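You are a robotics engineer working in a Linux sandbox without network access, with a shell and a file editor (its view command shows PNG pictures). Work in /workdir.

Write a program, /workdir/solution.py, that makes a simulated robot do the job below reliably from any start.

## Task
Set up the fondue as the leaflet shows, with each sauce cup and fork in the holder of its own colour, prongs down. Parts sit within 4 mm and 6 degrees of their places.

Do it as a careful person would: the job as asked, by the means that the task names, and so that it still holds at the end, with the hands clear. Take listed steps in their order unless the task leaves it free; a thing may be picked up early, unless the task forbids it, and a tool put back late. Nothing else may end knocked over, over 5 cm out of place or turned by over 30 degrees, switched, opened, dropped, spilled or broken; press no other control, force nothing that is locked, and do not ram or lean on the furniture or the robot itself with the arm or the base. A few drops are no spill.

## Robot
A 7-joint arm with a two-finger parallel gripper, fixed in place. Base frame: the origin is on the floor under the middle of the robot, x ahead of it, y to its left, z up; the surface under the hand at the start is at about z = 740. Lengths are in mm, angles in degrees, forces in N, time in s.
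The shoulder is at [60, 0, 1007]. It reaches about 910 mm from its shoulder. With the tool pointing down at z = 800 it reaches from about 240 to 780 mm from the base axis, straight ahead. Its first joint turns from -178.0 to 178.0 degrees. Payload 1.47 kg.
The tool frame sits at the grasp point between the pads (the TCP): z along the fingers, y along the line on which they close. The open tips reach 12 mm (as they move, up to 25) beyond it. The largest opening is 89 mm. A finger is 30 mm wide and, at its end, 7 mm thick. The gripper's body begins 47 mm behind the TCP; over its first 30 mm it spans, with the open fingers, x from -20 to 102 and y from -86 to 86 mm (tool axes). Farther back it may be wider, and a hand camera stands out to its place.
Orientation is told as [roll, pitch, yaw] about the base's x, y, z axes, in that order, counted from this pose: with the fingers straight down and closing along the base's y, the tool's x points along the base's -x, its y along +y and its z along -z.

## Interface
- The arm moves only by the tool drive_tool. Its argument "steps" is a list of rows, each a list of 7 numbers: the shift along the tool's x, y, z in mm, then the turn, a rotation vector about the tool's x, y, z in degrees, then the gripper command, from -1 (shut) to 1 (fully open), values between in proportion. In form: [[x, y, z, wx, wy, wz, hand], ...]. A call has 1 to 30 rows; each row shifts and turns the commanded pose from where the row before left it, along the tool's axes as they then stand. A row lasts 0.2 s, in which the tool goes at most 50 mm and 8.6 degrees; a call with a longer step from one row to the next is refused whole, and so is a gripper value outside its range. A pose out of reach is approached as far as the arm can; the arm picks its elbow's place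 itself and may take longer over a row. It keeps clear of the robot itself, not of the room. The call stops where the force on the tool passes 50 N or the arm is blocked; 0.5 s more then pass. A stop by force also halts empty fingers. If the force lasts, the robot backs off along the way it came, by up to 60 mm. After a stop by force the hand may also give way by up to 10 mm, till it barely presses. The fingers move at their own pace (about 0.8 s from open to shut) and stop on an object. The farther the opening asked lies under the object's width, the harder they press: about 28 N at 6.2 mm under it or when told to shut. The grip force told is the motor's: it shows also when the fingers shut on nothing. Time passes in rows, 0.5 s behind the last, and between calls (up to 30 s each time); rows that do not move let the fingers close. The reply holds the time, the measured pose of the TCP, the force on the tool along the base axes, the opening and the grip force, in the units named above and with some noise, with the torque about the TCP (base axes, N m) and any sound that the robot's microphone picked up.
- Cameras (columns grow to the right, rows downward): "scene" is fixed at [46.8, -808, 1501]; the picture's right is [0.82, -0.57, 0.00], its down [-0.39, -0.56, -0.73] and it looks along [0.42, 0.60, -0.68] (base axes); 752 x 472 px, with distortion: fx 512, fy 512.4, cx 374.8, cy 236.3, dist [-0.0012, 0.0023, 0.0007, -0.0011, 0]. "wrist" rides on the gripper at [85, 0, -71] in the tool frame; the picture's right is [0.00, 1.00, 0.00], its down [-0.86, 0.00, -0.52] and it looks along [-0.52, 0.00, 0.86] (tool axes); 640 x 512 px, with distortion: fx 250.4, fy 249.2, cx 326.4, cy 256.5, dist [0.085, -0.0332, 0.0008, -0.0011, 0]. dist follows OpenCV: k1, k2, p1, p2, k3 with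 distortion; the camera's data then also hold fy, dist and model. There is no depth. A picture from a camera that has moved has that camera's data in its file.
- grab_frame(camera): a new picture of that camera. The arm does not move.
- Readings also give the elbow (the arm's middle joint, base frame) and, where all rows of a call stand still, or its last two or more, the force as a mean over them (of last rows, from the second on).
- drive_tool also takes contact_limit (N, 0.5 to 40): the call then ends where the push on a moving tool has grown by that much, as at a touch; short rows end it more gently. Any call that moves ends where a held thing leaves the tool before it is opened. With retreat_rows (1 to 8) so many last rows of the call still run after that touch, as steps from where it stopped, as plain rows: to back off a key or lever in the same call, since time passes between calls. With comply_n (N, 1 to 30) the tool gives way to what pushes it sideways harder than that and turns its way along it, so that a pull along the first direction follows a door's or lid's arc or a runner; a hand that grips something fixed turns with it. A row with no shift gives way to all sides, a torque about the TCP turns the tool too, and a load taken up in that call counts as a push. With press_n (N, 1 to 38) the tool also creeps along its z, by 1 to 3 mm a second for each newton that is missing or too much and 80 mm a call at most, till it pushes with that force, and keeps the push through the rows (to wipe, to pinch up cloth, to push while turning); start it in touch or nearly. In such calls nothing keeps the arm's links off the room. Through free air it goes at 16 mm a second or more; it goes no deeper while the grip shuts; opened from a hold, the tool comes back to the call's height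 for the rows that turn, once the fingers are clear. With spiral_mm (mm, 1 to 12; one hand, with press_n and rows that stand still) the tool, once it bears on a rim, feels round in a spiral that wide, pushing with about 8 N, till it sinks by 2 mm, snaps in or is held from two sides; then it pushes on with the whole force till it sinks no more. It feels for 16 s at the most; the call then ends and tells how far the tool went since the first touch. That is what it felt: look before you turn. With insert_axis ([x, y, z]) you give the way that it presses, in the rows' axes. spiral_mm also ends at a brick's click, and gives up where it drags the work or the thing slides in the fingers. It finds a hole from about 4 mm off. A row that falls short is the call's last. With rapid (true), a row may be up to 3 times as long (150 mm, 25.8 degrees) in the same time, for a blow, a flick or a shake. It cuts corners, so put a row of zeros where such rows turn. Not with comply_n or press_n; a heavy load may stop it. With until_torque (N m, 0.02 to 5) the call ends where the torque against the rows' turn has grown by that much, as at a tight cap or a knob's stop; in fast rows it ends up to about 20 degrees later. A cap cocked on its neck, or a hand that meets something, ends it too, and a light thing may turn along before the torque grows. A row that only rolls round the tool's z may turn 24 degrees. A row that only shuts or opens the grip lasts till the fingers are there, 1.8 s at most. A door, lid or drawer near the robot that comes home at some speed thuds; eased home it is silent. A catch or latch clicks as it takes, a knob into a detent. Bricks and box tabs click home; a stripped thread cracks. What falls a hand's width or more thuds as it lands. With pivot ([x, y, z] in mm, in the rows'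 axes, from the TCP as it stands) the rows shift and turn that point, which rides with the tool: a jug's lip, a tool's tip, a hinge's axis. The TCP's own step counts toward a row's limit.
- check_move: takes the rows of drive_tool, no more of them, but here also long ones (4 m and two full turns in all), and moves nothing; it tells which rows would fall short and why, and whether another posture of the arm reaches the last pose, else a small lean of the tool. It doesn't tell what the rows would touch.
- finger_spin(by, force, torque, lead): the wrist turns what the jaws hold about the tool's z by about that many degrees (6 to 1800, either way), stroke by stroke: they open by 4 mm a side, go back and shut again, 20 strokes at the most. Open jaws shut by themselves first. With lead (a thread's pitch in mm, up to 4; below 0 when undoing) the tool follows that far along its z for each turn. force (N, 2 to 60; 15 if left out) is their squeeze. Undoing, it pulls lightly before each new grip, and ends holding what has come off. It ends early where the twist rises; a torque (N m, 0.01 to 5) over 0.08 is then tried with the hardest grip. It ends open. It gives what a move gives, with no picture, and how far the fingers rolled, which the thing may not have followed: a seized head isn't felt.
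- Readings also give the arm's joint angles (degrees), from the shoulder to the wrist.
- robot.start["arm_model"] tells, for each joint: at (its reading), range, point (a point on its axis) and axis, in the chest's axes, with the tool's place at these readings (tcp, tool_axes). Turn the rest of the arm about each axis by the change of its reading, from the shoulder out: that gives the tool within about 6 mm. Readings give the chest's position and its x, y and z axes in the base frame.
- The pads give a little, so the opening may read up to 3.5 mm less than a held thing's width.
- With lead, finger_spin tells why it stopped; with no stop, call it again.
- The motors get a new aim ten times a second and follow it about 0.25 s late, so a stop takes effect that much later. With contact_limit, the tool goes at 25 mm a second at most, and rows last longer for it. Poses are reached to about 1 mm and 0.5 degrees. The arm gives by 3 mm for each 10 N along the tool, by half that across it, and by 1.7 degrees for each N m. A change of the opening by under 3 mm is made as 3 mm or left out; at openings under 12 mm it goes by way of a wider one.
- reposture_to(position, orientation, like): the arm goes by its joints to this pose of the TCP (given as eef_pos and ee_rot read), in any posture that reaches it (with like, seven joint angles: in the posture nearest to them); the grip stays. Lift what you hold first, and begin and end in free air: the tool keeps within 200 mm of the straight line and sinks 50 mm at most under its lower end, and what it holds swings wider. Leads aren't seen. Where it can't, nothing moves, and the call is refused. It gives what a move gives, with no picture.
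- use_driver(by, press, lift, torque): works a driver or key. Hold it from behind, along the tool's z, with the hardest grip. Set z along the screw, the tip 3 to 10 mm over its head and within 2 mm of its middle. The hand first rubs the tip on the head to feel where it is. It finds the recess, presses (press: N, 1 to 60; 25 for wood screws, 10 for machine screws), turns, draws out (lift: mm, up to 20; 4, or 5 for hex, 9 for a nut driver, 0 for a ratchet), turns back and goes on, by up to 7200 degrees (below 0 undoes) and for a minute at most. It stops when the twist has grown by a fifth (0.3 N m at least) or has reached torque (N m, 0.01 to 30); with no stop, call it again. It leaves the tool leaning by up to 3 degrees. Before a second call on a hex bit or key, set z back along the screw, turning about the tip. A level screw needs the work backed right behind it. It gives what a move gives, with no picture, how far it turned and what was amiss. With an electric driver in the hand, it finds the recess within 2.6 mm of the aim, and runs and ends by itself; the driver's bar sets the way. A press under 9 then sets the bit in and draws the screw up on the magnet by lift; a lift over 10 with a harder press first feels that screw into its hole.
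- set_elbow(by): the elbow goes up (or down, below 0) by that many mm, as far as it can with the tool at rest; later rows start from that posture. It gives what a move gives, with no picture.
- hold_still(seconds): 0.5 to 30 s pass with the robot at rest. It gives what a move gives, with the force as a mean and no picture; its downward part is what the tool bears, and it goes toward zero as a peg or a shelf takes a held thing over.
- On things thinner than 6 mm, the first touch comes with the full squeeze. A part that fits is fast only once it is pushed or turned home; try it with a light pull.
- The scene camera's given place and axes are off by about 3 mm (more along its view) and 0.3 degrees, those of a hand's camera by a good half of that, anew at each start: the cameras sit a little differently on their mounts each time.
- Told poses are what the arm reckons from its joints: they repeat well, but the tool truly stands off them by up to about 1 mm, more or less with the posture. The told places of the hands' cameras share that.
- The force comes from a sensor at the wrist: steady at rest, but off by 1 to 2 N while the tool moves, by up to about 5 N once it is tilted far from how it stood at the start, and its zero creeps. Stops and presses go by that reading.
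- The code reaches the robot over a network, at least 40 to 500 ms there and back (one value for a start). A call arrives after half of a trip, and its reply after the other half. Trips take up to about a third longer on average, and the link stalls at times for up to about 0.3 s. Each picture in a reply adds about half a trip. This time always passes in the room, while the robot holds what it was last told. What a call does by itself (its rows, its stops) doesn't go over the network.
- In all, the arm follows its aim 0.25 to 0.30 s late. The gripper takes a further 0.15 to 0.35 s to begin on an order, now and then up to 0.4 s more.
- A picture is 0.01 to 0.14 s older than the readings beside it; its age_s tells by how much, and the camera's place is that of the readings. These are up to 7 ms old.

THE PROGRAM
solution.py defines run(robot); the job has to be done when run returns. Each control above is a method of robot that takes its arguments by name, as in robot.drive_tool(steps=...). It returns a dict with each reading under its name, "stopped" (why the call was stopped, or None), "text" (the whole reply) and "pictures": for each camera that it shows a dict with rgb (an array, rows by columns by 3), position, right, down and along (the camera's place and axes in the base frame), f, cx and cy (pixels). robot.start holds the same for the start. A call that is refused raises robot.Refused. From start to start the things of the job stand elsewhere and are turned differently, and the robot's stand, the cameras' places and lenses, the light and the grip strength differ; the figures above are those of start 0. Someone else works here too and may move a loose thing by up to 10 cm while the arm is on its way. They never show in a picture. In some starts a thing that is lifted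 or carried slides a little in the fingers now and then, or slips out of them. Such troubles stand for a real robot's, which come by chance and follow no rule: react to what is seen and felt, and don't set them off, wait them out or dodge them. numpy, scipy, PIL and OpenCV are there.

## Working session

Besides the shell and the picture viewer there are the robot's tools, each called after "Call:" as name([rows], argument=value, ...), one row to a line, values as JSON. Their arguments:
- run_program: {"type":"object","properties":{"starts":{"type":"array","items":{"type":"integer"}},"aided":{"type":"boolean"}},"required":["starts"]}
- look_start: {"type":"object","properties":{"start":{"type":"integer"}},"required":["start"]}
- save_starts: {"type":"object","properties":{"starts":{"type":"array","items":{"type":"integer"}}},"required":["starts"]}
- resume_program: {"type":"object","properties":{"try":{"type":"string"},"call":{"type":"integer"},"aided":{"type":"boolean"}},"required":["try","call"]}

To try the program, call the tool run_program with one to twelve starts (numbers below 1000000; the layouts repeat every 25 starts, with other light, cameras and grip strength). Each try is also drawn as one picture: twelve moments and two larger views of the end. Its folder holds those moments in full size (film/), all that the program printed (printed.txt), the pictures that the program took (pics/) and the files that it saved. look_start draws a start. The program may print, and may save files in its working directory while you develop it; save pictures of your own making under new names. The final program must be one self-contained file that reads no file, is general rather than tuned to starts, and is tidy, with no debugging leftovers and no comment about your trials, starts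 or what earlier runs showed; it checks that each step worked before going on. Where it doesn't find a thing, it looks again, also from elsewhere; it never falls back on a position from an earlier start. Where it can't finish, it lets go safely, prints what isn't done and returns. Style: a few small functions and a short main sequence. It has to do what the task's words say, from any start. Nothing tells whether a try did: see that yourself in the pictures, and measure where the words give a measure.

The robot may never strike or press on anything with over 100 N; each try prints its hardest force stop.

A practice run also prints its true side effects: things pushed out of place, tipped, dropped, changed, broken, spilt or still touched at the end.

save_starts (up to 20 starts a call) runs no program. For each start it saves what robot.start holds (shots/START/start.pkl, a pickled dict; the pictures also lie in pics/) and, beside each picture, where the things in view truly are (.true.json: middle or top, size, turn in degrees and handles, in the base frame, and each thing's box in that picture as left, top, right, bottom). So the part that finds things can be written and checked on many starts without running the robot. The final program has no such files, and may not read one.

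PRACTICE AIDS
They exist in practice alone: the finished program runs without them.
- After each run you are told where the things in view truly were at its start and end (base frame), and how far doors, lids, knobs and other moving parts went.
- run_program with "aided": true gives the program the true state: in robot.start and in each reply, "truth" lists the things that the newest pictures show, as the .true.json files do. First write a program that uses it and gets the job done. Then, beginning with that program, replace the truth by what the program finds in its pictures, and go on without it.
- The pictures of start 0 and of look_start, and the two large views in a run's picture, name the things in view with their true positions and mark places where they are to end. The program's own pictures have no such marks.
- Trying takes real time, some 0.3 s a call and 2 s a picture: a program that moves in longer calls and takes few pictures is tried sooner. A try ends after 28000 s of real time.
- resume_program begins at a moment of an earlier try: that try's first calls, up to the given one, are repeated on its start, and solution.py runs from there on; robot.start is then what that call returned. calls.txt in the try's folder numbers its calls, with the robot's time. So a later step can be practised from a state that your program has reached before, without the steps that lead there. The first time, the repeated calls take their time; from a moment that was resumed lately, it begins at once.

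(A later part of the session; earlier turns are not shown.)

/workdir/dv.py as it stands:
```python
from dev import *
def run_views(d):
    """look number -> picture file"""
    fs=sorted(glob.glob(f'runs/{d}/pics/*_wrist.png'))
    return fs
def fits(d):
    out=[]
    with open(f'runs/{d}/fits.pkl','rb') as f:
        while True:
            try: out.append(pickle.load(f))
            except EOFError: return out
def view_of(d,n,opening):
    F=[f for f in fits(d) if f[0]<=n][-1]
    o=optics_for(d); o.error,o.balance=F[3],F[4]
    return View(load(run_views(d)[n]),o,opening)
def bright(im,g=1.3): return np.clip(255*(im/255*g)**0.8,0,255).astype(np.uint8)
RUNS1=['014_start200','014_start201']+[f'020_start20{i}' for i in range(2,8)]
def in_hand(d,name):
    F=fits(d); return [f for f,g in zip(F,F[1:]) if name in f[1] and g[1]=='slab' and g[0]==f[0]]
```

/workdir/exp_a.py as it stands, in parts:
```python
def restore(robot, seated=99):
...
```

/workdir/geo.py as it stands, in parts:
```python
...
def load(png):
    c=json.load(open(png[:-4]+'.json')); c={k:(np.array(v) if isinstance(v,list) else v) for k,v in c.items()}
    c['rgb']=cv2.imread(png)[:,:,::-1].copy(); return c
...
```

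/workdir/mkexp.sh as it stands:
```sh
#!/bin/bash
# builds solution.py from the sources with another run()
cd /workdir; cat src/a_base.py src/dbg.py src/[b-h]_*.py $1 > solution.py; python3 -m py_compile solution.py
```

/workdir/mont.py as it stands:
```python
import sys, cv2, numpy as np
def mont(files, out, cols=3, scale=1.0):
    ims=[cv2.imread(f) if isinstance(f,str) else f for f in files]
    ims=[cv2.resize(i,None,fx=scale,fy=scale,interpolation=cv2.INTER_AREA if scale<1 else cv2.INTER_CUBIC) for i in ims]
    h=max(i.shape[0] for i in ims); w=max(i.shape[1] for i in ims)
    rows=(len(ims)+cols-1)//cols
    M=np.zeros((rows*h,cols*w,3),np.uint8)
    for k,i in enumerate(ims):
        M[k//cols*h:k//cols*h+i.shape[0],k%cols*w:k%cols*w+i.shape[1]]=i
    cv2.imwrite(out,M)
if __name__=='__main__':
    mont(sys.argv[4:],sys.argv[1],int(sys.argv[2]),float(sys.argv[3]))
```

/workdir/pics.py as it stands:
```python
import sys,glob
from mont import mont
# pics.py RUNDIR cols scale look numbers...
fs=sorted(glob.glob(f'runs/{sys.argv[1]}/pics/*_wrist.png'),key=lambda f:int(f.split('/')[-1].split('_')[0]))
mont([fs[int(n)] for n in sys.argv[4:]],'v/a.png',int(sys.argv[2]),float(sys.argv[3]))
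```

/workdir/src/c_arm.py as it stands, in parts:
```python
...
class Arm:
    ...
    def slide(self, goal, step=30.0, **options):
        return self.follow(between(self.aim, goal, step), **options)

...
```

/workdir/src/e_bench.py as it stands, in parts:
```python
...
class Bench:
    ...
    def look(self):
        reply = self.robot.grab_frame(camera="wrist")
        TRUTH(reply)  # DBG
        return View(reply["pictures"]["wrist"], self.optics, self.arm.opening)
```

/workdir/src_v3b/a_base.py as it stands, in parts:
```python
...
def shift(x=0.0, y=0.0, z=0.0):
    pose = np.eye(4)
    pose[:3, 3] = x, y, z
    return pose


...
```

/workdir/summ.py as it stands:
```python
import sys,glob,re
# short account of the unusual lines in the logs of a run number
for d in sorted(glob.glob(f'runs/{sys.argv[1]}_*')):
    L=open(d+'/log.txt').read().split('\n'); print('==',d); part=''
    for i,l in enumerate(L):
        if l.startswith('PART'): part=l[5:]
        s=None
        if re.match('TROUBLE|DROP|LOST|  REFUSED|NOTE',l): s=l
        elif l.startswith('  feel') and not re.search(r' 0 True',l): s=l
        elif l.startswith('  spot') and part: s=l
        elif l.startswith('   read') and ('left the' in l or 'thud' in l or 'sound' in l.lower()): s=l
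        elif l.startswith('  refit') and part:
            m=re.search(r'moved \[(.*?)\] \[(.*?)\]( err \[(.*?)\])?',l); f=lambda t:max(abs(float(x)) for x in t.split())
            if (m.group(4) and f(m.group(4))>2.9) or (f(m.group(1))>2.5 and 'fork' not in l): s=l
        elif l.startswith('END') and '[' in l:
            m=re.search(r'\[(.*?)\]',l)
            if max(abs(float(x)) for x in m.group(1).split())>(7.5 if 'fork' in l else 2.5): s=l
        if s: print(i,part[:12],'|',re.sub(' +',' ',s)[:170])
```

Call:
run_program(starts=[450,452,454,459,462,463,464,467], aided=true)

```text
start 450: the program crashed; ended at 1406 s after 759 calls; force stops 0; side effects: none; picture: runs/051_start450/film.png
truly, at the start (base frame, mm): soapstone fondue slab middle [506.0, -45.0, 784.0], turned -91.0 degrees; burner cup middle [651.0, 153.0, 749.0], turned 85.0 degrees; fuel tin middle [689.0, 240.0, 756.0], turned -118.0 degrees; burner crown middle [605.0, 240.0, 748.0], turned 52.0 degrees; iron leg middle [671.0, -278.0, 798.0], turned -91.0 degrees; iron leg middle [671.0, -328.0, 798.0], turned -91.0 degrees; iron leg middle [670.0, -378.0, 798.0], turned -91.0 degrees; pot ring middle [315.0, 415.0, 748.0], turned 12.0 degrees; fondue pot middle [414.0, 222.0, 777.0], turned 9.0 degrees; splash guard middle [633.0, 452.0, 756.0], turned -34.0 degrees; green sauce cup middle [366.0, -238.0, 758.0], turned -87.0 degrees; red sauce cup middle [336.0, -362.0, 758.0], turned 55.0 degrees; blue sauce cup middle [487.0, -566.0, 758.0], turned 166.0 degrees; yellow sauce cup middle [382.0, -539.0, 758.0], turned 25.0 degrees; blue fondue fork middle [447.0, -367.0, 762.0], turned 1.0 degrees; yellow fondue fork middle [489.0, -366.0, 762.0], turned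 1.0 degrees
truly, at the end (base frame, mm): soapstone fondue slab middle [506.0, -45.0, 784.0], turned -91.0 degrees; burner cup middle [507.0, -44.0, 767.0], turned 39.0 degrees; burner crown middle [507.0, -45.0, 789.0], turned 28.0 degrees; iron leg middle [472.0, -100.0, 811.0], turned -86.0 degrees; iron leg middle [476.0, 13.0, 811.0], turned -40.0 degrees; pot ring middle [501.0, -35.0, 858.0], turned 28.0 degrees; fondue pot middle [504.0, -45.0, 897.0], turned -92.0 degrees; splash guard middle [508.0, -43.0, 948.0], turned -77.0 degrees; green sauce cup middle [584.0, -125.0, 776.0], turned -37.0 degrees; red sauce cup middle [431.0, 36.0, 776.0], turned 94.0 degrees; blue sauce cup middle [587.0, 32.0, 776.0], turned -159.0 degrees; yellow sauce cup middle [427.0, -121.0, 776.0], turned 65.0 degrees; blue fondue fork middle [627.0, -16.0, 868.0], turned -79.0 degrees; yellow fondue fork middle [480.0, -167.0, 868.0], turned 74.0 degrees; red fondue fork middle [487.0, 80.0, 868.0], turned -46.0 degrees; green fondue fork middle [628.0, -81.0, 868.0], turned 72.0 degrees
too long

start 452: the program crashed; ended at 1404 s after 636 calls; force stops 0; side effects: none; picture: runs/051_start452/film.png
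truly, at the start (base frame, mm): soapstone fondue slab middle [480.0, 11.0, 784.0], turned -89.0 degrees; burner cup middle [642.0, 215.0, 749.0], turned -58.0 degrees; fuel tin middle [705.0, 332.0, 756.0], turned -156.0 degrees; burner crown middle [547.0, 275.0, 748.0], turned -80.0 degrees; iron leg middle [671.0, -218.0, 798.0], turned -98.0 degrees; iron leg middle [664.0, -268.0, 798.0], turned -98.0 degrees; iron leg middle [657.0, -317.0, 798.0], turned -98.0 degrees; pot ring middle [382.0, 441.0, 748.0], turned 166.0 degrees; fondue pot middle [410.0, 271.0, 777.0], turned 2.0 degrees; splash guard middle [634.0, 467.0, 756.0], turned -32.0 degrees; green sauce cup middle [348.0, -185.0, 758.0], turned -90.0 degrees; red sauce cup middle [334.0, -299.0, 758.0], turned 47.0 degrees; blue sauce cup middle [438.0, -470.0, 758.0], turned 83.0 degrees; yellow sauce cup middle [329.0, -476.0, 758.0], turned -42.0 degrees; blue fondue fork middle [436.0, -293.0, 762.0], turned -2.0 degrees; yellow fondue fork middle [478.0, -295.0, 762.0], turned -2.0 degrees
truly, at the end (base frame, mm): soapstone fondue slab middle [480.0, 11.0, 784.0], turned -89.0 degrees; burner cup middle [481.0, 10.0, 767.0], turned -73.0 degrees; fuel tin middle [481.0, 10.0, 778.0], turned 178.0 degrees; burner crown middle [481.0, 11.0, 789.0], turned -99.0 degrees; iron leg middle [448.0, -47.0, 811.0], turned -54.0 degrees; iron leg middle [545.0, 11.0, 811.0], turned -17.0 degrees; pot ring middle [475.0, 1.0, 858.0], turned 151.0 degrees; fondue pot middle [479.0, 11.0, 897.0], turned 91.0 degrees; splash guard middle [480.0, 10.0, 945.0], turned -66.0 degrees; green sauce cup middle [561.0, -67.0, 776.0], turned -54.0 degrees; red sauce cup middle [400.0, 87.0, 776.0], turned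 107.0 degrees; yellow sauce cup middle [403.0, -69.0, 776.0], turned -18.0 degrees; blue fondue fork middle [600.0, 45.0, 868.0], turned -73.0 degrees; yellow fondue fork middle [459.0, -113.0, 868.0], turned 74.0 degrees; green fondue fork middle [602.0, -20.0, 868.0], turned 76.0 degrees; leg block middle [692.0, 163.0, 753.0], turned -57.0 degrees
iron leg: the iron leg has to be laid down and taken anew
iron leg: the iron leg has to be laid down and taken anew
iron leg: the iron leg has to be laid down and taken anew
iron leg: the iron leg has to be laid down and taken anew
iron leg: the iron leg has to be laid down and taken anew
green fondue fork: the green fondue fork is not in the fingers
too long

start 454: the program ran to its end; ended at 1110 s after 502 calls; force stops 0; side effects: none; picture: runs/051_start454/film.png
truly, at the start (base frame, mm): soapstone fondue slab middle [370.0, 379.0, 784.0], turned -46.0 degrees; burner cup middle [300.0, 660.0, 749.0], turned -41.0 degrees; fuel tin middle [33.0, 576.0, 756.0], turned -90.0 degrees; burner crown middle [413.0, 726.0, 748.0], turned 145.0 degrees; iron leg middle [662.0, 347.0, 798.0], turned -52.0 degrees; iron leg middle [692.0, 307.0, 798.0], turned -52.0 degrees; iron leg middle [723.0, 268.0, 798.0], turned -52.0 degrees; pot ring middle [-52.0, 675.0, 748.0], turned 27.0 degrees; fondue pot middle [134.0, 498.0, 777.0], turned 45.0 degrees; splash guard middle [143.0, 716.0, 756.0], turned 130.0 degrees; green sauce cup middle [415.0, 147.0, 758.0], turned -39.0 degrees; red sauce cup middle [465.0, 62.0, 758.0], turned -46.0 degrees; blue sauce cup middle [735.0, 42.0, 758.0], turned 19.0 degrees; yellow sauce cup middle [541.0, 12.0, 758.0], turned -3.0 degrees; blue fondue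 fork middle [557.0, 133.0, 762.0], turned 34.0 degrees; yellow fondue fork middle [592.0, 157.0, 762.0], turned 34.0 degrees
truly, at the end (base frame, mm): soapstone fondue slab middle [370.0, 379.0, 784.0], turned -46.0 degrees; burner cup middle [370.0, 380.0, 767.0], turned -7.0 degrees; burner crown middle [370.0, 379.0, 789.0], turned 152.0 degrees; iron leg middle [306.0, 395.0, 811.0], turned 33.0 degrees; iron leg middle [385.0, 315.0, 811.0], turned -34.0 degrees; pot ring middle [358.0, 380.0, 858.0], turned 74.0 degrees; fondue pot middle [369.0, 378.0, 897.0], turned 134.0 degrees; splash guard middle [369.0, 378.0, 945.0], turned 102.0 degrees; green sauce cup middle [481.0, 377.0, 776.0], turned 4.0 degrees; red sauce cup middle [260.0, 381.0, 776.0], turned 23.0 degrees; blue sauce cup middle [372.0, 491.0, 776.0], turned 43.0 degrees; yellow sauce cup middle [369.0, 268.0, 776.0], turned 33.0 degrees; blue fondue fork middle [435.0, 488.0, 868.0], turned -3.0 degrees; yellow fondue fork middle [441.0, 275.0, 868.0], turned 115.0 degrees; red fondue fork middle [268.0, 454.0, 868.0], turned 12.0 degrees; green fondue fork middle [480.0, 441.0, 868.0], turned 122.0 degrees
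pot ring: the pot ring is not in the fingers
pot ring: the pot ring is nowhere to be seen
The fondue is set up.

start 459: the program ran to its end; ended at 1132 s after 449 calls; force stops 0; side effects: none; picture: runs/051_start459/film.png
truly, at the start (base frame, mm): soapstone fondue slab middle [480.0, 0.0, 784.0], turned -90.0 degrees; burner cup middle [597.0, 206.0, 749.0], turned -77.0 degrees; fuel tin middle [700.0, 337.0, 756.0], turned -95.0 degrees; burner crown middle [576.0, 300.0, 748.0], turned 78.0 degrees; iron leg middle [662.0, -239.0, 798.0], turned -108.0 degrees; iron leg middle [646.0, -287.0, 798.0], turned -108.0 degrees; iron leg middle [631.0, -334.0, 798.0], turned -108.0 degrees; pot ring middle [401.0, 477.0, 748.0], turned -21.0 degrees; fondue pot middle [375.0, 256.0, 777.0], turned 3.0 degrees; splash guard middle [579.0, 429.0, 756.0], turned -103.0 degrees; green sauce cup middle [349.0, -222.0, 758.0], turned -98.0 degrees; red sauce cup middle [342.0, -321.0, 758.0], turned 155.0 degrees; blue sauce cup middle [443.0, -478.0, 758.0], turned -53.0 degrees; yellow sauce cup middle [326.0, -462.0, 758.0], turned -43.0 degrees; blue fondue fork middle [419.0, -304.0, 762.0], turned -5.0 degrees; yellow fondue fork middle [461.0, -308.0, 762.0], turned -5.0 degrees
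truly, at the end (base frame, mm): soapstone fondue slab middle [480.0, 0.0, 784.0], turned -90.0 degrees; burner cup middle [480.0, 1.0, 767.0], turned -106.0 degrees; burner crown middle [480.0, 0.0, 789.0], turned 48.0 degrees; iron leg middle [448.0, 56.0, 810.0], turned -157.0 degrees; iron leg middle [545.0, 0.0, 810.0], turned -12.0 degrees; pot ring middle [491.0, 0.0, 857.0], turned -90.0 degrees; fondue pot middle [481.0, 1.0, 896.0], turned 89.0 degrees; splash guard middle [480.0, 1.0, 944.0], turned -134.0 degrees; green sauce cup middle [558.0, -78.0, 776.0], turned -24.0 degrees; red sauce cup middle [402.0, 79.0, 776.0], turned -150.0 degrees; blue sauce cup middle [559.0, 79.0, 776.0], turned -8.0 degrees; yellow sauce cup middle [402.0, -78.0, 776.0], turned -8.0 degrees; blue fondue fork middle [600.0, 33.0, 868.0], turned -80.0 degrees; yellow fondue fork middle [458.0, -124.0, 868.0], turned 61.0 degrees; red fondue fork middle [458.0, 124.0, 868.0], turned -31.0 degrees; green fondue fork middle [600.0, -32.0, 868.0], turned 74.0 degrees
The fondue is set up.

start 462: the program ran to its end; ended at 858 s after 406 calls; force stops 0; side effects: none; picture: runs/051_start462/film.png
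truly, at the start (base frame, mm): soapstone fondue slab middle [511.0, -44.0, 784.0], turned -92.0 degrees; burner cup middle [614.0, 163.0, 749.0], turned -81.0 degrees; fuel tin middle [730.0, 272.0, 756.0], turned 57.0 degrees; burner crown middle [570.0, 332.0, 748.0], turned 92.0 degrees; iron leg middle [670.0, -304.0, 798.0], turned -96.0 degrees; iron leg middle [665.0, -354.0, 798.0], turned -96.0 degrees; iron leg middle [660.0, -404.0, 798.0], turned -96.0 degrees; pot ring middle [406.0, 425.0, 748.0], turned -45.0 degrees; fondue pot middle [416.0, 227.0, 777.0], turned 2.0 degrees; splash guard middle [669.0, 456.0, 756.0], turned 100.0 degrees; green sauce cup middle [356.0, -248.0, 758.0], turned -91.0 degrees; red sauce cup middle [348.0, -323.0, 758.0], turned -90.0 degrees; blue sauce cup middle [315.0, -401.0, 758.0], turned -33.0 degrees; yellow sauce cup middle [368.0, -569.0, 758.0], turned -172.0 degrees; blue fondue fork middle [439.0, -381.0, 762.0], turned 7.0 degrees; yellow fondue fork middle [480.0, -375.0, 762.0], turned 7.0 degrees
truly, at the end (base frame, mm): soapstone fondue slab middle [511.0, -44.0, 784.0], turned -92.0 degrees; burner cup middle [511.0, -43.0, 767.0], turned -132.0 degrees; burner crown middle [511.0, -42.0, 789.0], turned 58.0 degrees; iron leg middle [481.0, 14.0, 810.0], turned -20.0 degrees; iron leg middle [576.0, -46.0, 810.0], turned -16.0 degrees; pot ring middle [521.0, -44.0, 857.0], turned -92.0 degrees; fondue pot middle [512.0, -43.0, 896.0], turned -93.0 degrees; splash guard middle [511.0, -44.0, 944.0], turned 67.0 degrees; green sauce cup middle [587.0, -125.0, 776.0], turned -48.0 degrees; red sauce cup middle [435.0, 37.0, 776.0], turned -30.0 degrees; blue sauce cup middle [592.0, 32.0,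 776.0], turned 29.0 degrees; yellow sauce cup middle [431.0, -119.0, 776.0], turned -127.0 degrees; blue fondue fork middle [634.0, -19.0, 868.0], turned -93.0 degrees; yellow fondue fork middle [484.0, -167.0, 868.0], turned 77.0 degrees; red fondue fork middle [494.0, 82.0, 868.0], turned -48.0 degrees; green fondue fork middle [631.0, -80.0, 868.0], turned 71.0 degrees
The fondue is set up.

start 463: the program ran to its end; ended at 855 s after 383 calls; force stops 0; side effects: none; picture: runs/051_start463/film.png
truly, at the start (base frame, mm): soapstone fondue slab middle [480.0, -50.0, 784.0], turned -90.0 degrees; burner cup middle [692.0, 96.0, 749.0], turned -91.0 degrees; fuel tin middle [580.0, 158.0, 756.0], turned 82.0 degrees; burner crown middle [684.0, 215.0, 748.0], turned 75.0 degrees; iron leg middle [671.0, -310.0, 798.0], turned -105.0 degrees; iron leg middle [657.0, -359.0, 798.0], turned -105.0 degrees; iron leg middle [644.0, -407.0, 798.0], turned -105.0 degrees; pot ring middle [381.0, 411.0, 748.0], turned 152.0 degrees; fondue pot middle [400.0, 231.0, 777.0], turned -6.0 degrees; splash guard middle [574.0, 415.0, 756.0], turned -62.0 degrees; green sauce cup middle [344.0, -248.0, 758.0], turned -98.0 degrees; red sauce cup middle [342.0, -332.0, 758.0], turned -86.0 degrees; blue sauce cup middle [353.0, -415.0, 758.0], turned -74.0 degrees; yellow sauce cup middle [449.0, -581.0, 758.0], turned -139.0 degrees; blue fondue fork middle [444.0, -379.0, 762.0], turned -10.0 degrees; yellow fondue fork middle [486.0, -386.0, 762.0], turned -10.0 degrees
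truly, at the end (base frame, mm): soapstone fondue slab middle [480.0, -50.0, 784.0], turned -90.0 degrees; burner cup middle [481.0, -50.0, 767.0], turned -105.0 degrees; burner crown middle [480.0, -49.0, 789.0], turned 54.0 degrees; iron leg middle [446.0, 5.0, 811.0], turned -23.0 degrees; iron leg middle [544.0, -51.0, 811.0], turned -40.0 degrees; pot ring middle [474.0, -61.0, 858.0], turned 151.0 degrees; fondue pot middle [478.0, -53.0, 897.0], turned -90.0 degrees; splash guard middle [478.0, -52.0, 945.0], turned -103.0 degrees; green sauce cup middle [558.0, -128.0, 776.0], turned -49.0 degrees; red sauce cup middle [401.0, 29.0, 776.0], turned -29.0 degrees; blue sauce cup middle [559.0, 29.0, 776.0], turned -37.0 degrees; yellow sauce cup middle [402.0, -128.0, 776.0], turned -88.0 degrees; blue fondue fork middle [602.0, -17.0, 868.0], turned -78.0 degrees; yellow fondue fork middle [460.0, -175.0, 868.0], turned 73.0 degrees; red fondue fork middle [458.0, 73.0, 868.0], turned -45.0 degrees; green fondue fork middle [602.0, -80.0, 868.0], turned 77.0 degrees
The fondue is set up.

start 464: the program ran to its end; ended at 753 s after 375 calls; force stops 0; side effects: none; picture: runs/051_start464/film.png
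truly, at the start (base frame, mm): soapstone fondue slab middle [486.0, -43.0, 784.0], turned -92.0 degrees; burner cup middle [676.0, 163.0, 749.0], turned -64.0 degrees; fuel tin middle [814.0, 218.0, 756.0], turned -165.0 degrees; burner crown middle [579.0, 214.0, 748.0], turned -19.0 degrees; iron leg middle [659.0, -250.0, 798.0], turned -78.0 degrees; iron leg middle [669.0, -299.0, 798.0], turned -78.0 degrees; iron leg middle [680.0, -348.0, 798.0], turned -78.0 degrees; pot ring middle [434.0, 395.0, 748.0], turned -103.0 degrees; fondue pot middle [383.0, 199.0, 777.0], turned -5.0 degrees; splash guard middle [634.0, 395.0, 756.0], turned -23.0 degrees; green sauce cup middle [342.0, -238.0, 758.0], turned -84.0 degrees; red sauce cup middle [366.0, -324.0, 758.0], turned -75.0 degrees; blue sauce cup middle [360.0, -415.0, 758.0], turned 171.0 degrees; yellow sauce cup middle [350.0, -605.0, 758.0], turned 129.0 degrees; blue fondue fork middle [456.0, -343.0, 762.0], turned -1.0 degrees; yellow fondue fork middle [498.0, -344.0, 762.0], turned -1.0 degrees
truly, at the end (base frame, mm): soapstone fondue slab middle [486.0, -42.0, 784.0], turned -92.0 degrees; burner cup middle [486.0, -42.0, 767.0], turned -73.0 degrees; burner crown middle [486.0, -41.0, 789.0], turned -30.0 degrees; iron leg middle [455.0, 14.0, 811.0], turned -22.0 degrees; iron leg middle [451.0, -99.0, 811.0], turned -66.0 degrees; pot ring middle [496.0, -44.0, 858.0], turned -92.0 degrees; fondue pot middle [486.0, -44.0, 897.0], turned -92.0 degrees; splash guard middle [487.0, -43.0, 945.0], turned -70.0 degrees; green sauce cup middle [563.0, -123.0, 776.0], turned -43.0 degrees; red sauce cup middle [411.0, 39.0, 776.0], turned -38.0 degrees; blue sauce cup middle [567.0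, 34.0, 776.0], turned -176.0 degrees; yellow sauce cup middle [406.0, -118.0, 776.0], turned 169.0 degrees; blue fondue fork middle [610.0, -14.0, 868.0], turned -78.0 degrees; yellow fondue fork middle [467.0, -168.0, 868.0], turned 71.0 degrees; red fondue fork middle [470.0, 83.0, 868.0], turned -44.0 degrees; green fondue fork middle [607.0, -76.0, 868.0], turned 73.0 degrees
The fondue is set up.

start 467: the program ran to its end; ended at 884 s after 434 calls; force stops 0; side effects: none; picture: runs/051_start467/film.png
truly, at the start (base frame, mm): soapstone fondue slab middle [350.0, 363.0, 784.0], turned -42.0 degrees; burner cup middle [249.0, 577.0, 749.0], turned 149.0 degrees; fuel tin middle [342.0, 664.0, 756.0], turned 20.0 degrees; burner crown middle [307.0, 777.0, 748.0], turned -91.0 degrees; iron leg middle [644.0, 327.0, 798.0], turned -23.0 degrees; iron leg middle [690.0, 307.0, 798.0], turned -23.0 degrees; iron leg middle [737.0, 288.0, 798.0], turned -23.0 degrees; pot ring middle [-19.0, 623.0, 748.0], turned -50.0 degrees; fondue pot middle [120.0, 511.0, 777.0], turned 43.0 degrees; splash guard middle [127.0, 772.0, 756.0], turned -136.0 degrees; green sauce cup middle [430.0, 132.0, 758.0], turned -21.0 degrees; red sauce cup middle [749.0, 66.0, 758.0], turned 163.0 degrees; blue sauce cup middle [515.0, 28.0, 758.0], turned -58.0 degrees; yellow sauce cup middle [668.0, 5.0, 758.0], turned -47.0 degrees; blue fondue fork middle [542.0, 127.0, 762.0], turned 48.0 degrees; yellow fondue fork middle [570.0, 158.0, 762.0], turned 48.0 degrees
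truly, at the end (base frame, mm): soapstone fondue slab middle [350.0, 364.0, 784.0], turned -42.0 degrees; burner cup middle [349.0, 364.0, 767.0], turned 143.0 degrees; burner crown middle [349.0, 365.0, 789.0], turned -98.0 degrees; iron leg middle [286.0, 377.0, 810.0], turned 30.0 degrees; iron leg middle [393.0, 412.0, 810.0], turned 29.0 degrees; pot ring middle [353.0, 354.0, 857.0], turned -162.0 degrees; fondue pot middle [350.0, 365.0, 896.0], turned -43.0 degrees; splash guard middle [350.0, 365.0, 944.0], turned -172.0 degrees; green sauce cup middle [461.0, 369.0, 776.0], turned 19.0 degrees; red sauce cup middle [238.0, 359.0, 776.0], turned -136.0 degrees; blue sauce cup middle [345.0, 475.0, 776.0], turned -29.0 degrees; yellow sauce cup middle [355.0, 253.0, 776.0], turned -6.0 degrees; blue fondue fork middle [408.0, 475.0, 868.0], turned -30.0 degrees; yellow fondue fork middle [424.0, 266.0, 868.0], turned 130.0 degrees; red fondue fork middle [246.0, 432.0, 868.0], turned 18.0 degrees; green fondue fork middle [456.0, 432.0, 868.0], turned 121.0 degrees
The fondue is set up.
```

```bash
cd /workdir && ./story.sh 051 330; echo; python3 summ.py 051 2>&1 | cut -c1-260 | tail -30; cat t12.out | tail -22
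```

```text
== runs/051_start450
............
spl guar: p1[1] S170(0.69 e1 t0/0) p2[2] f1 C2/0....
ins insp: C1/0 C1/0 C0/0 C1/0 C4/0 doubt C3/0 C2/0 C C
spl guar: S170(0.59 e0 t0/0) p0[0] f4 f5 f4 f5 f5 f5 f6 f6 C5/5 doubt
spl guar: S170(0.55 e1 t5/5) p0[0] f5 f5 f5 f6 f6 f5 f5 C5/3 doubt
spl guar: S170(0.55 e0 t4/3) p0[0] f4 f4 f4 C4/3 doubt
spl guar: S170(0.56 e0 t3/3) p0[0] f4 f5 f4 C4/3 doubt
spl guar: S170(0.55 e1 t3/3) p0[0] f5 f5 f4 f5 f5 f6 f5 C5/3 doubt
spl guar: S170(0.57 e1 t4/3) p0[0] f5 f6 f5 f5 f5 f6 f6 f6 C4/5 doubt
spl guar: S170(0.55 e1 t5/5) p0[0] f5 f4 f4 f5 f4 C4/3 doubt
spl guar: S170(0.57 e0 t4/3) p0[0] f4 f5 f4 C4/3 doubt
spl guar: S170(0.57 e0 t4/3) p0[0] f4 f5 f4 f4 C4/3 doubt
spl guar: S170(0.53 e1 t4/3) p0[0]
== runs/051_start452
...
yel cup: p0[0] !arm was stopped on its way
yel cup: S170(0.68 e0 t0/0) p0[0] !arm was stopped on its way
yel cup: S170(0.65 e1 t0/0) p0[0] f3 f5 f1 C1/0.
red cup: p0[0] f3 f5 f1 C1/0..
iro leg: p0[0] !arm was stopped on its way
iro leg: S170(0.46 e1 t102/101) p23[111, 10] ! iron leg LAY
iro leg: S170(0.40 e8 t90/101) p16[111] ! iron leg LAY
iro leg: S170(0.45 e0 t101/101) p19[111] ! iron leg LAY
iro leg: S170(0.43 e1 t101/101) p23[111, 10] ! iron leg LAY
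iro leg: S170(0.44 e3 t103/101) p36[14] ! iron leg LAY
iro leg: S170(0.43 e8 t90/101) p12[19] f21 f21 f21 f21 f22 f21 f21 f21 f-1 C1/0
iro leg: p0[0] S170(0.57 e1 t78/79) p8[28] f1 C0/0......
gre fork: p3[0] p3[0] !due fork is not in fingers
gre fork: S170(0.61) p9[14] f-0 C
ins insp: C1/0 C0/0 C1/0 C1/0 C1/0 C2/0 C2/0 C C
== runs/051_start454
.
fue tin: p0[0] mv:fonpot69 mv:fonpot39 f1 C1/0....
gre cup: p0[0] f3 f4 f3 C1/0
iro leg: p1[1] f20 f19 f-0 C2/0.
iro leg: p1[1] f19 f19 f-0 C1/0
pot ring: p0[0] mv:fonpot58 f24 !pot ring is not in fingers
pot ring: S170(0.12 e66 t90/8) S80(0.13 e62 t90/8) S800(0.22 e386 t90/8) S80(0.19 e370 t90/8) S800(0.21 e326 t60/8) S80(0.19 e335 t73/8) !ring is nowhere to be seen
pot ring: S170(0.11 e96 t0/8) S80(0.27 e1 t7/8) p0[0] f-0 C0/0
fon pot: p0[0] S170(0.80 e2 t0/0) p1[0] f0 C0/0...
red fork: p4[0] f70 f70 f70 f70 f-0 C.
ins insp: C1/0 C1/0 C1/0 C1/0 C2/0 C1/0 C1/0 C C
== runs/051_start459
......
gre cup: p0[0] S170(0.68 e1 t0/0) p0[0] f1 C0/0...
pot ring: p0[0] f0 C1/0 doubt
pot ring: S170(0.17 e1 t0/0) S80(0.23 e1 t1/0) S800(0.26 e0 t1/0) S80(0.17 e1 t0/0) S800(0.24 e312 t90/0) S80(0.30 e1 t1/0) p0[0] p1[1] f-0 C1/0......
ins insp: C1/0 C1/0 C1/0 C0/0 C0/0 C2/1 C1/1 C C
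== runs/051_start462

bur cup: p1[0] S170(0.78 e1 t0/0) p1[0] f0 C0/0...............
gre fork: p4[1] f70 f70 f0 C
ins insp: C1/0 C0/0 C1/0 C0/0 C0/0 C5/3 doubt C0/0 C C
blu fork: S170(0.44 e1 t3/3) p5[0] f1 C4/2
ins insp: C1/0 C0/0 C1/0 C0/0 C0/0 C4/2 C0/0 C C
== runs/051_start463
.................
ins insp: C0/0 C2/0 C0/0 C1/0 C3/0 C2/0 C2/1 C C
== runs/051_start464

bur cup: p1[1] f4 f4 f2 C2/3...
blu cup: p0[0] f3 f4 f2 C0/0...........
gre fork: p4[0] f-0 mv:yelfond8 C
ins insp: C1/0 C0/0 C1/0 C1/0 C1/0 C1/0 C7/5 C C
== runs/051_start467
..
bur crow: p2[2] S170(0.69 e1 t0/0) p2[2] f1 C1/0............
red fork: p4[0] f70 f0 C
gre fork: p3[0] f0 mv:yelfond4 C
ins insp: C1/0 C0/0 C1/0 C0/0 C1/0 C1/0 C6/3 doubt C C
yel fork: S170(0.39 e1 t3/3) p5[0] f0 C2/2
ins insp: C1/0 C0/0 C1/0 C0/0 C1/0 C1/0 C2/2 C C
1  | NOTE unwind [-19.1 -5.1 -23.1 103.4 -1.9 81.4 138.1]
244 red sauce cu |  refit red sauce cup 0.32 moved [-1.4 3.3 0.8] [0. 0. 0.] err [0.1 0.6 0.8] tilt 0.0/0
351 iron leg |  refit iron leg 0.18 moved [0.6 0.4 3.2] [ 0.1 -0.2 0. ] err [0.7 0.8 3.6] tilt 0.4/0
362 iron leg |  refit iron leg 0.27 moved [ 0.1 1. -0.3] [0.4 0.8 0.1] err [1.4 0.6 3.5] tilt 0.7/0
915 inspect | NOTE unwind [ 99.8 -13.8 -100. 129.6 71.3 75.2 -129.4]
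934 inspect | END pot ring [-0.6 -2.7 0.3] tilt 0 yaw 150
935 inspect | END fondue pot [-1.7 -3.8 -0. ] tilt 0 yaw -91
936 inspect | END splash guard [-1.7 -2.8 1. ] tilt 0 yaw -104
== runs/051_start464
1  | NOTE unwind [-44.7 -2.5 -3.2 98.1 -0.1 84.4 132.1]
108 burner cup |  feel burner cup 1 True 3.55
115 burner cup |  feel burner cup 2 True 2.35
197 yellow sauce | NOTE unwind [-160.7 -33. 144.6 100.6 -156.9 -53.8 141.2]
267 blue sauce c |  feel blue sauce cup 1 True 3.51
274 blue sauce c |  feel blue sauce cup 2 True 1.51
494 fondue pot |  refit fondue pot 0.26 moved [-2.7 0.5 -1.9] [-0.2 1.8 0.3] err [-0.3 0.2 0.3] tilt 1.9/2
840 green fondue | NOTE moved yellow fondue fork [460.0, -165.0, 868.0] [467.0, -168.0, 868.0]
889 inspect |  refit yellow fondue fork 0.17 moved [-5.5 -2.4 0.9] [-1.3 4.5 -0.3] err [-4.7 3.3 0.5] tilt 5.1/5
911 inspect | NOTE unwind [ 108.7 -12.3 -107.9 128.2 75.3 74.2 -130.1]
== runs/051_start467
1  | NOTE unwind [ 65.4 -52.5 -47.1 126.9 -35.6 93.8 -150.5]
146 burner crown |  refit burner crown -0.01 moved [ 1.3 -1. 0.1] [0. 0. 0.] err [-63.3 -8.9 -0.4] tilt 0.0/0
165 burner crown |  spot burner crown 3 170 [0.69, 0.67, 0.11, 0.16, 0.08, 0.67, 0.11, 0.58, -0.01] err [0.8 0.1 0.5] tilt 0.0/0
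202 yellow sauce | NOTE unwind [119.2 9. -74.7 154.7 -35.4 -15.1 38. ]
713 red fondue f |  feel red fondue fork 1 True 0.22
791 green fondue | NOTE moved yellow fondue fork [428.0, 267.0, 868.0] [432.0, 265.0, 868.0]
866 inspect | NOTE doubt yellow fondue fork
914 yellow fondu |  spot yellow fondue fork 3 170 [0.09, 0.16, 0.3, 0.05, 0.1, 0.08, 0.39] err [-0.2 0.9 -0.3] tilt 2.7/3
1020 inspect | NOTE unwind [ 132.2 -6.7 -127.9 126.6 66.1 86.9 -131. ]
1074 inspect | NOTE unwind [ 173.3 -25.4 -109.8 120.5 71.6 57.7 -126.1]
042_start416 | yellow fondue fork 3.0 0
042_start420
042_start421
042_start423
043_start425
043_start427 | red sauce cup 3.1 0
043_start428
043_start430
043_start434
043_start437
044_start427
045_start423
045_start425
045_start431
045_start433 | burner crown 3.2 0
045_start436
045_start440
046_start433 | burner crown 3.3 0 | red sauce cup 3.1 0
046_start441
047_start433 | burner crown 3.1 0
047_start441 | pot ring 8.6 -8 | yellow fondue fork 3.2 0
047_start444
```

```bash
cd /workdir && d=runs/051_start452; n=$(grep -n "^PART iron leg" $d/log.txt | sed -n 2p | cut -d: -f1); sed -n "$n,+50p" $d/log.txt | grep -v "   off" | cut -c1-230
```

```text
PART iron leg
  plan iron leg 0.36 [0]
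   read 436.3 [545.3  11.7 909.4] [0.4, 0.2, -0.3] 33.5 [ 17.   7. -16. 119.   3.  55.  -2.]  
  predict [ -5.  49. -29.  71.  24.  65.  45.]
  route 21 top 909.2 [ 664.8 -267.7  896.5] [716.6 -21.9 121.2   0.   -0. ]
   read 441.3 [ 664.5 -268.   897.4] [0.4, 0.4, 0.1] 33.5 [ -6.  46. -29.  67.  21.  72.  47.]  
  look 49
  refit iron leg 0.35 moved [-0.1  0.   0.1] [ 0.  0. -0.] err [0.6 0.4 0.6] tilt 0.0/0
   read 442.8 [ 664.5 -267.7  897.5] [0.2, 0.5, 0.0] 33.5 [ -6.  46. -29.  67.  21.  72.  47.]  
   read 446.2 [ 665.4 -267.2  834.7] [0.2, 0.6, -0.3] 33.5 [ -7.  49. -27.  71.  23.  65.  46.]  
   read 447.8 [ 664.9 -267.3  834.7] [-0.2, 0.3, 0.0] 11.5 [ -7.  49. -27.  71.  23.  65.  46.]  
  predict [ 25.  -4. -15. 143.  -1.  41.  10.]
  route 30 top 908.86 [447.   66.7 889.6] [451.9   8.5 172.5  -0.1  -0.3]
   read 450.8 [ 578.4 -196.6  873.4] [0.3, 0.3, -0.4] 0.0 [  6.  24. -30. 104.  15.  55.  30.] stopped in row 11: the held thing left the tool; the commanded pose is 
TROUBLE the arm was stopped on its way
PART iron leg
   read 452.4 [ 578.2 -196.8  873.3] [0.6, 0.2, -0.1] 30.1 [  6.  24. -30. 104.  15.  55.  30.]  
   read 453.7 [ 578.5 -196.8  935.6] [0.5, 0.4, -0.3] 30.1 [  6.  20. -31. 100.  12.  64.  32.]  
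   read 454.8 [ 578.3 -196.6  935.5] [0.4, 0.2, -0.3] 30.1 [  6.  20. -31. 100.  12.  64.  32.]  
  elbow [  6.  20. -31. 100.  12.  64.  32.]
  predict [ 27. -25. -27. 138.   4.  59. -71.]
  route 27 top 983.77 [438.5  30.  983.8] [439.5   3.9 247.4   0.   15. ]
   read 461.1 [438.5  30.1 983.4] [0.2, 0.7, -0.4] 30.1 [ 28. -25. -28. 138.   3.  59. -71.]  
  look 50
  predict [  6. -29.  -5. 147.  -3.  43.   3.]
  route 15 top 983.55 [451.9  10.2 980.6] [452.    1.3 180.    0.   18. ]
   read 465.2 [452.1  10.  980.2] [-0.2, 0.9, -0.2] 30.1 [  6. -28.  -4. 147.  -3.  43.   2.]  
  look 51
  predict [-14. -23.  18. 138.  -9.  60.  76.]
  route 15 top 983.77 [439.5 -10.4 983.8] [439.6  -1.3 112.6   0.   15. ]
   read 469.4 [439.1  -9.7 983.6] [0.6, 0.0, -0.2] 30.1 [-14. -23.  18. 138.  -9.  60.  76.]  
  look 52
  refit slab 0.29 moved [ 0.  -0.1  0. ] [ 0.  0. -0.] err [ 0.8 -0.4 -0. ] tilt 0.0/0
   read 473.2 [439.3  -9.7 983.8] [0.6, 0.0, 0.0] 88.7 [-14. -23.  18. 138.  -9.  60.  76.]  
  predict [ -3.   3. -23. 104.  17.  71. -82.]
  route 24 top 1037.07 [ 545.3 -164.4 1037.1] [569.6 -16.8 248.    0.   15. ]
   read 479.0 [ 545.  -164.3 1037.2] [0.1, 1.0, -0.1] 88.7 [ -4.   3. -22. 104.  17.  70. -82.]  
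  look 53
  predict [ -3.  -4. -18. 116.  -1.  50.  -2.]
  route 15 top 1037.15 [ 551.1 -187.7 1033.9] [582.2 -18.8 180.    0.   18. ]
   read 483.1 [ 551.5 -188.4 1033.7] [0.2, 0.5, -0.4] 88.7 [ -4.  -4. -17. 116.  -1.  50.  -1.]  
```

View /workdir/runs/051_start452/film.png

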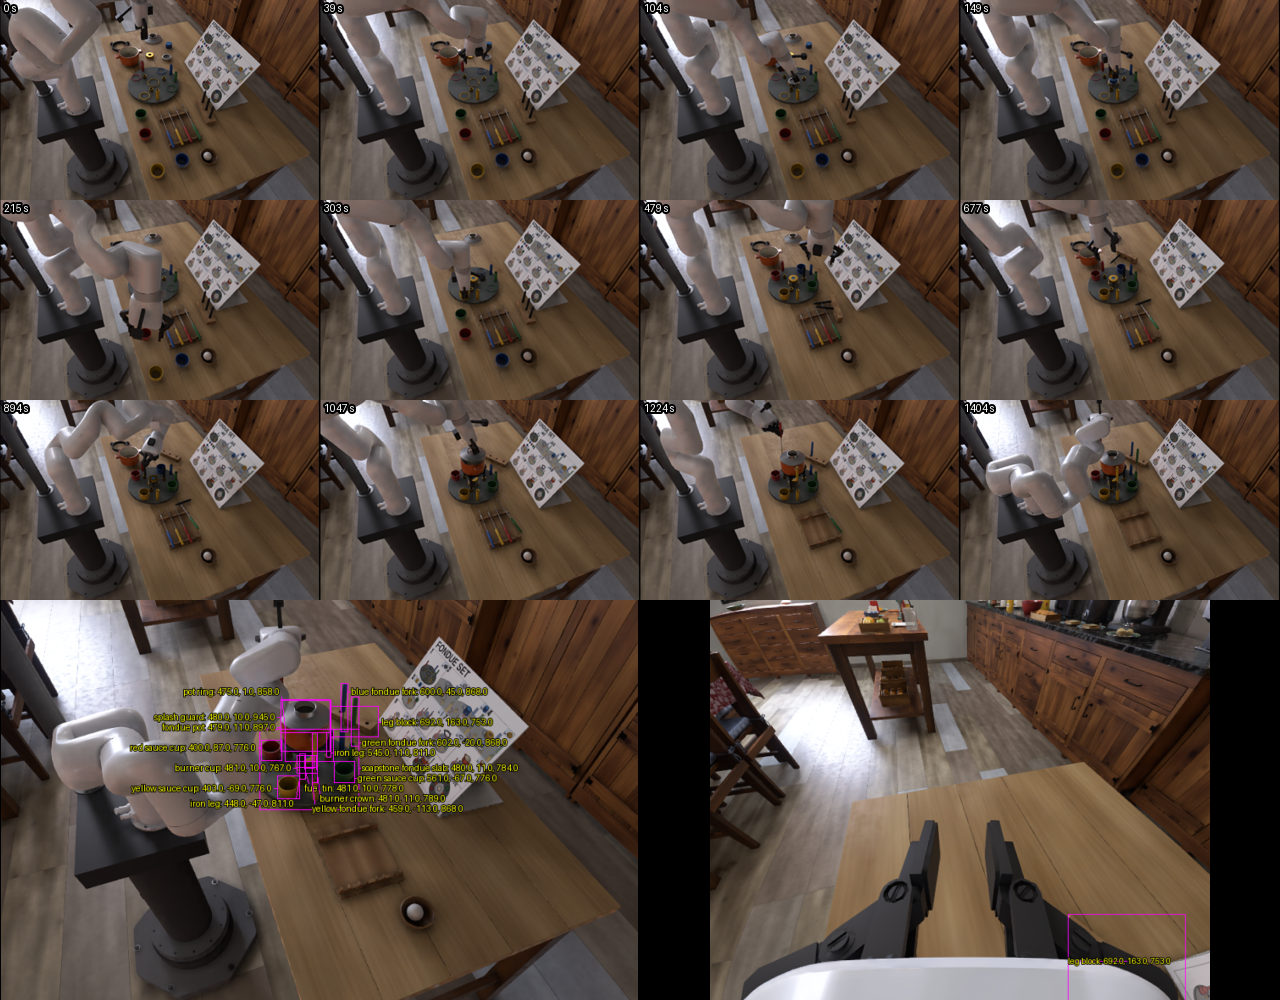

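```bash
cd /workdir && python3 pics.py 051_start452 2 1 49 53 54 55 2>&1 | tail -2; grep -n "refit iron leg\|spot iron leg" runs/051_start452/log.txt | head -14 | cut -c1-200; python3 - <<'EOF'
import json
for n in (2,0,4):
    T=json.load(open(f'/workdir/shots/{n}/pics/000_scene.true.json'))['things']
    print([t for t in T if 'block' in t['name'] or 'rack' in t['name']], [t['name'] for t in T][-3:])
EOF
```

```text
65:  spot iron leg 8 750 [0.53] err [ 0.6 -0.2  0.5] tilt 0.0/0
66:  spot iron leg 8 750 [0.48] err [0.8 0.3 0.5] tilt 0.0/0
67:  spot iron leg 8 750 [0.46] err [ 0.6 -0.2  0.5] tilt 0.0/0
473:  refit iron leg 0.4 moved [-0.1 -0.2  0.2] [0. 0. 0.] err [ 0.5 -0.3  0.7] tilt 0.0/0
484:  refit iron leg 0.25 moved [-0.1 -0.3  0.4] [-0.  -0.   0.1] err [1.5 0.  0.5] tilt 0.1/0
495:  refit iron leg 0.33 moved [-0.  -0.2 -0.1] [-0.3  0.1  0.1] err [1.  0.6 1.1] tilt 0.3/0
505:  refit iron leg 0.35 moved [-0.1  0.   0.1] [ 0.  0. -0.] err [0.6 0.4 0.6] tilt 0.0/0
554:  spot iron leg 3 170 [0.11, 0.18, 0.1, 0.41, 0.34, 0.46, -0.0] err [ 0.7  0.4 -0.5] tilt 101.7/101
562:  refit iron leg 0.37 moved [-0.7  0.5  0.2] [-0. -0.  0.] err [-0.   0.8 -0.3] tilt 101.7/101
571:  refit iron leg 0.34 moved [-108.8   37.   -19.7] [-21.    7.2 178.5] err [-8.5  3.2 11.8] tilt 87.9/73
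572:  refit iron leg 0.34 moved [0.  0.  0.2] [ 0.1  0.2 -0. ] err [-8.4  3.2 11.7] tilt 88.1/73
616:  spot iron leg 3 170 [0.23, 0.23, 0.23, 0.4, 0.33, 0.36, 0.0] err [ 1.7 -1.3 -7.9] tilt 90.0/101
624:  refit iron leg 0.29 moved [1.6 2.7 0. ] [-0.   0.   1.8] err [ 2.9 -0.2 -7.9] tilt 90.0/101
633:  refit iron leg 0.16 moved [-1.3  0.6  9.2] [-1.  -5.2 -0. ] err [ 2.1 -0.1 -3.9] tilt 95.4/101
[] ['yellow sauce cup', 'blue fondue fork', 'yellow fondue fork']
[] ['yellow sauce cup', 'blue fondue fork', 'yellow fondue fork']
[] ['yellow sauce cup', 'blue fondue fork', 'yellow fondue fork']
```

View /workdir/v/a.png

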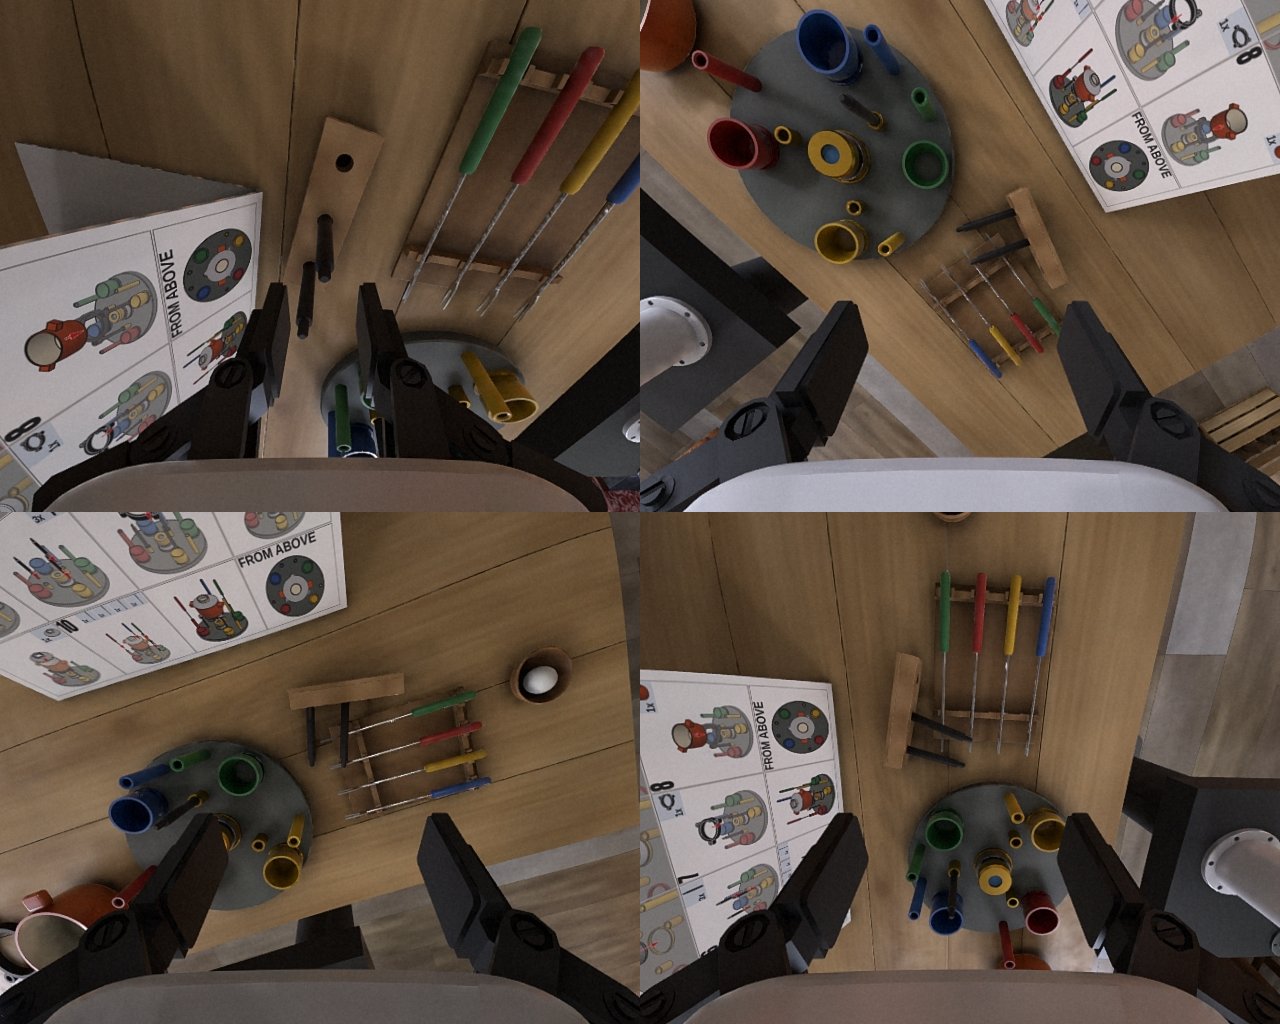

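```bash
cd /workdir && export OMP_NUM_THREADS=1 && grep -n -E " (44[0-9]|450)\.[0-9] s" runs/051_start452/calls.txt; python3 mkrestore.py 051_start452 && cat restore.py > exp_a.py && cat >> exp_a.py <<'EOF'

def run(robot):
    b = restore(robot, 8); arm = b.arm; arm.grip = -1.0
    for k in range(3):
        arm.slide(shift(z=21) @ arm.aim, 21); r = robot.hold_still(seconds=0.6)
        b.look(); print(r["eef_pos"], r["ft_force"], r["torque"], r["opening"], [(t["centre"], t["tilt"]) for t in _TRUTH if "leg" in t["name"]])
EOF
./mkexp.sh exp_a.py
```

```text
197:197 441.3 s drive_tool
198:198 441.5 s grab_frame
199:199 442.8 s drive_tool
200:200 446.2 s drive_tool
201:201 447.8 s drive_tool
202:202 450.8 s drive_tool
```

Call:
resume_program(try="051_start452", call=201, aided=true)

```text
start 452: the program ran to its end; ended at 456 s after 9 calls; force stops 0; side effects: fondue leg is still touched; picture: runs/052_start452/film.png
truly, at the start (base frame, mm): soapstone fondue slab middle [480.0, 11.0, 784.0], turned -89.0 degrees; burner cup middle [642.0, 215.0, 749.0], turned -58.0 degrees; fuel tin middle [705.0, 332.0, 756.0], turned -156.0 degrees; burner crown middle [547.0, 275.0, 748.0], turned -80.0 degrees; iron leg middle [671.0, -218.0, 798.0], turned -98.0 degrees; iron leg middle [664.0, -268.0, 798.0], turned -98.0 degrees; iron leg middle [657.0, -317.0, 798.0], turned -98.0 degrees; pot ring middle [382.0, 441.0, 748.0], turned 166.0 degrees; fondue pot middle [410.0, 271.0, 777.0], turned 2.0 degrees; splash guard middle [634.0, 467.0, 756.0], turned -32.0 degrees; green sauce cup middle [348.0, -185.0, 758.0], turned -90.0 degrees; red sauce cup middle [334.0, -299.0, 758.0], turned 47.0 degrees; blue sauce cup middle [438.0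, -470.0, 758.0], turned 83.0 degrees; yellow sauce cup middle [329.0, -476.0, 758.0], turned -42.0 degrees; blue fondue fork middle [436.0, -293.0, 762.0], turned -2.0 degrees; yellow fondue fork middle [478.0, -295.0, 762.0], turned -2.0 degrees
truly, at the end (base frame, mm): soapstone fondue slab middle [480.0, 11.0, 784.0], turned -89.0 degrees; burner cup middle [481.0, 10.0, 767.0], turned -73.0 degrees; fuel tin middle [481.0, 10.0, 778.0], turned 178.0 degrees; burner crown middle [481.0, 11.0, 789.0], turned -99.0 degrees; iron leg middle [671.0, -218.0, 798.0], turned -98.0 degrees; iron leg middle [665.0, -267.0, 841.0], turned -95.0 degrees; iron leg middle [545.0, 11.0, 810.0], turned -17.0 degrees; pot ring middle [382.0, 441.0, 748.0], turned 166.0 degrees; fondue pot middle [410.0, 271.0, 777.0], turned 2.0 degrees; splash guard middle [634.0, 467.0, 756.0], turned -32.0 degrees; green sauce cup middle [561.0, -67.0, 776.0], turned -54.0 degrees; red sauce cup middle [400.0, 87.0, 776.0], turned 107.0 degrees; blue sauce cup middle [558.0, 91.0, 777.0], turned 107.0 degrees; yellow sauce cup middle [403.0, -69.0, 776.0], turned -18.0 degrees; blue fondue fork middle [436.0, -293.0, 762.0], turned -2.0 degrees; yellow fondue fork middle [478.0, -295.0, 762.0], turned -2.0 degrees
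[664.5, -267.4, 856.0] [0.7, 0.6, -1.0] [-0.07, 0.09, -0.01] 11.5 [([671.0, -218.0, 798.0], 0), ([664.0, -268.0, 799.0], 1), ([545.0, 11.0, 810.0], 0)]
[664.8, -267.1, 876.7] [0.4, 0.4, -0.9] [-0.04, 0.05, -0.01] 11.5 [([671.0, -218.0, 798.0], 0), ([664.0, -267.0, 819.0], 1), ([545.0, 11.0, 810.0], 0)]
[664.7, -266.9, 898.1] [0.5, 0.6, -1.1] [-0.07, 0.08, 0.0] 11.5 [([671.0, -218.0, 798.0], 0), ([665.0, -267.0, 841.0], 1), ([545.0, 11.0, 810.0], 0)]
```

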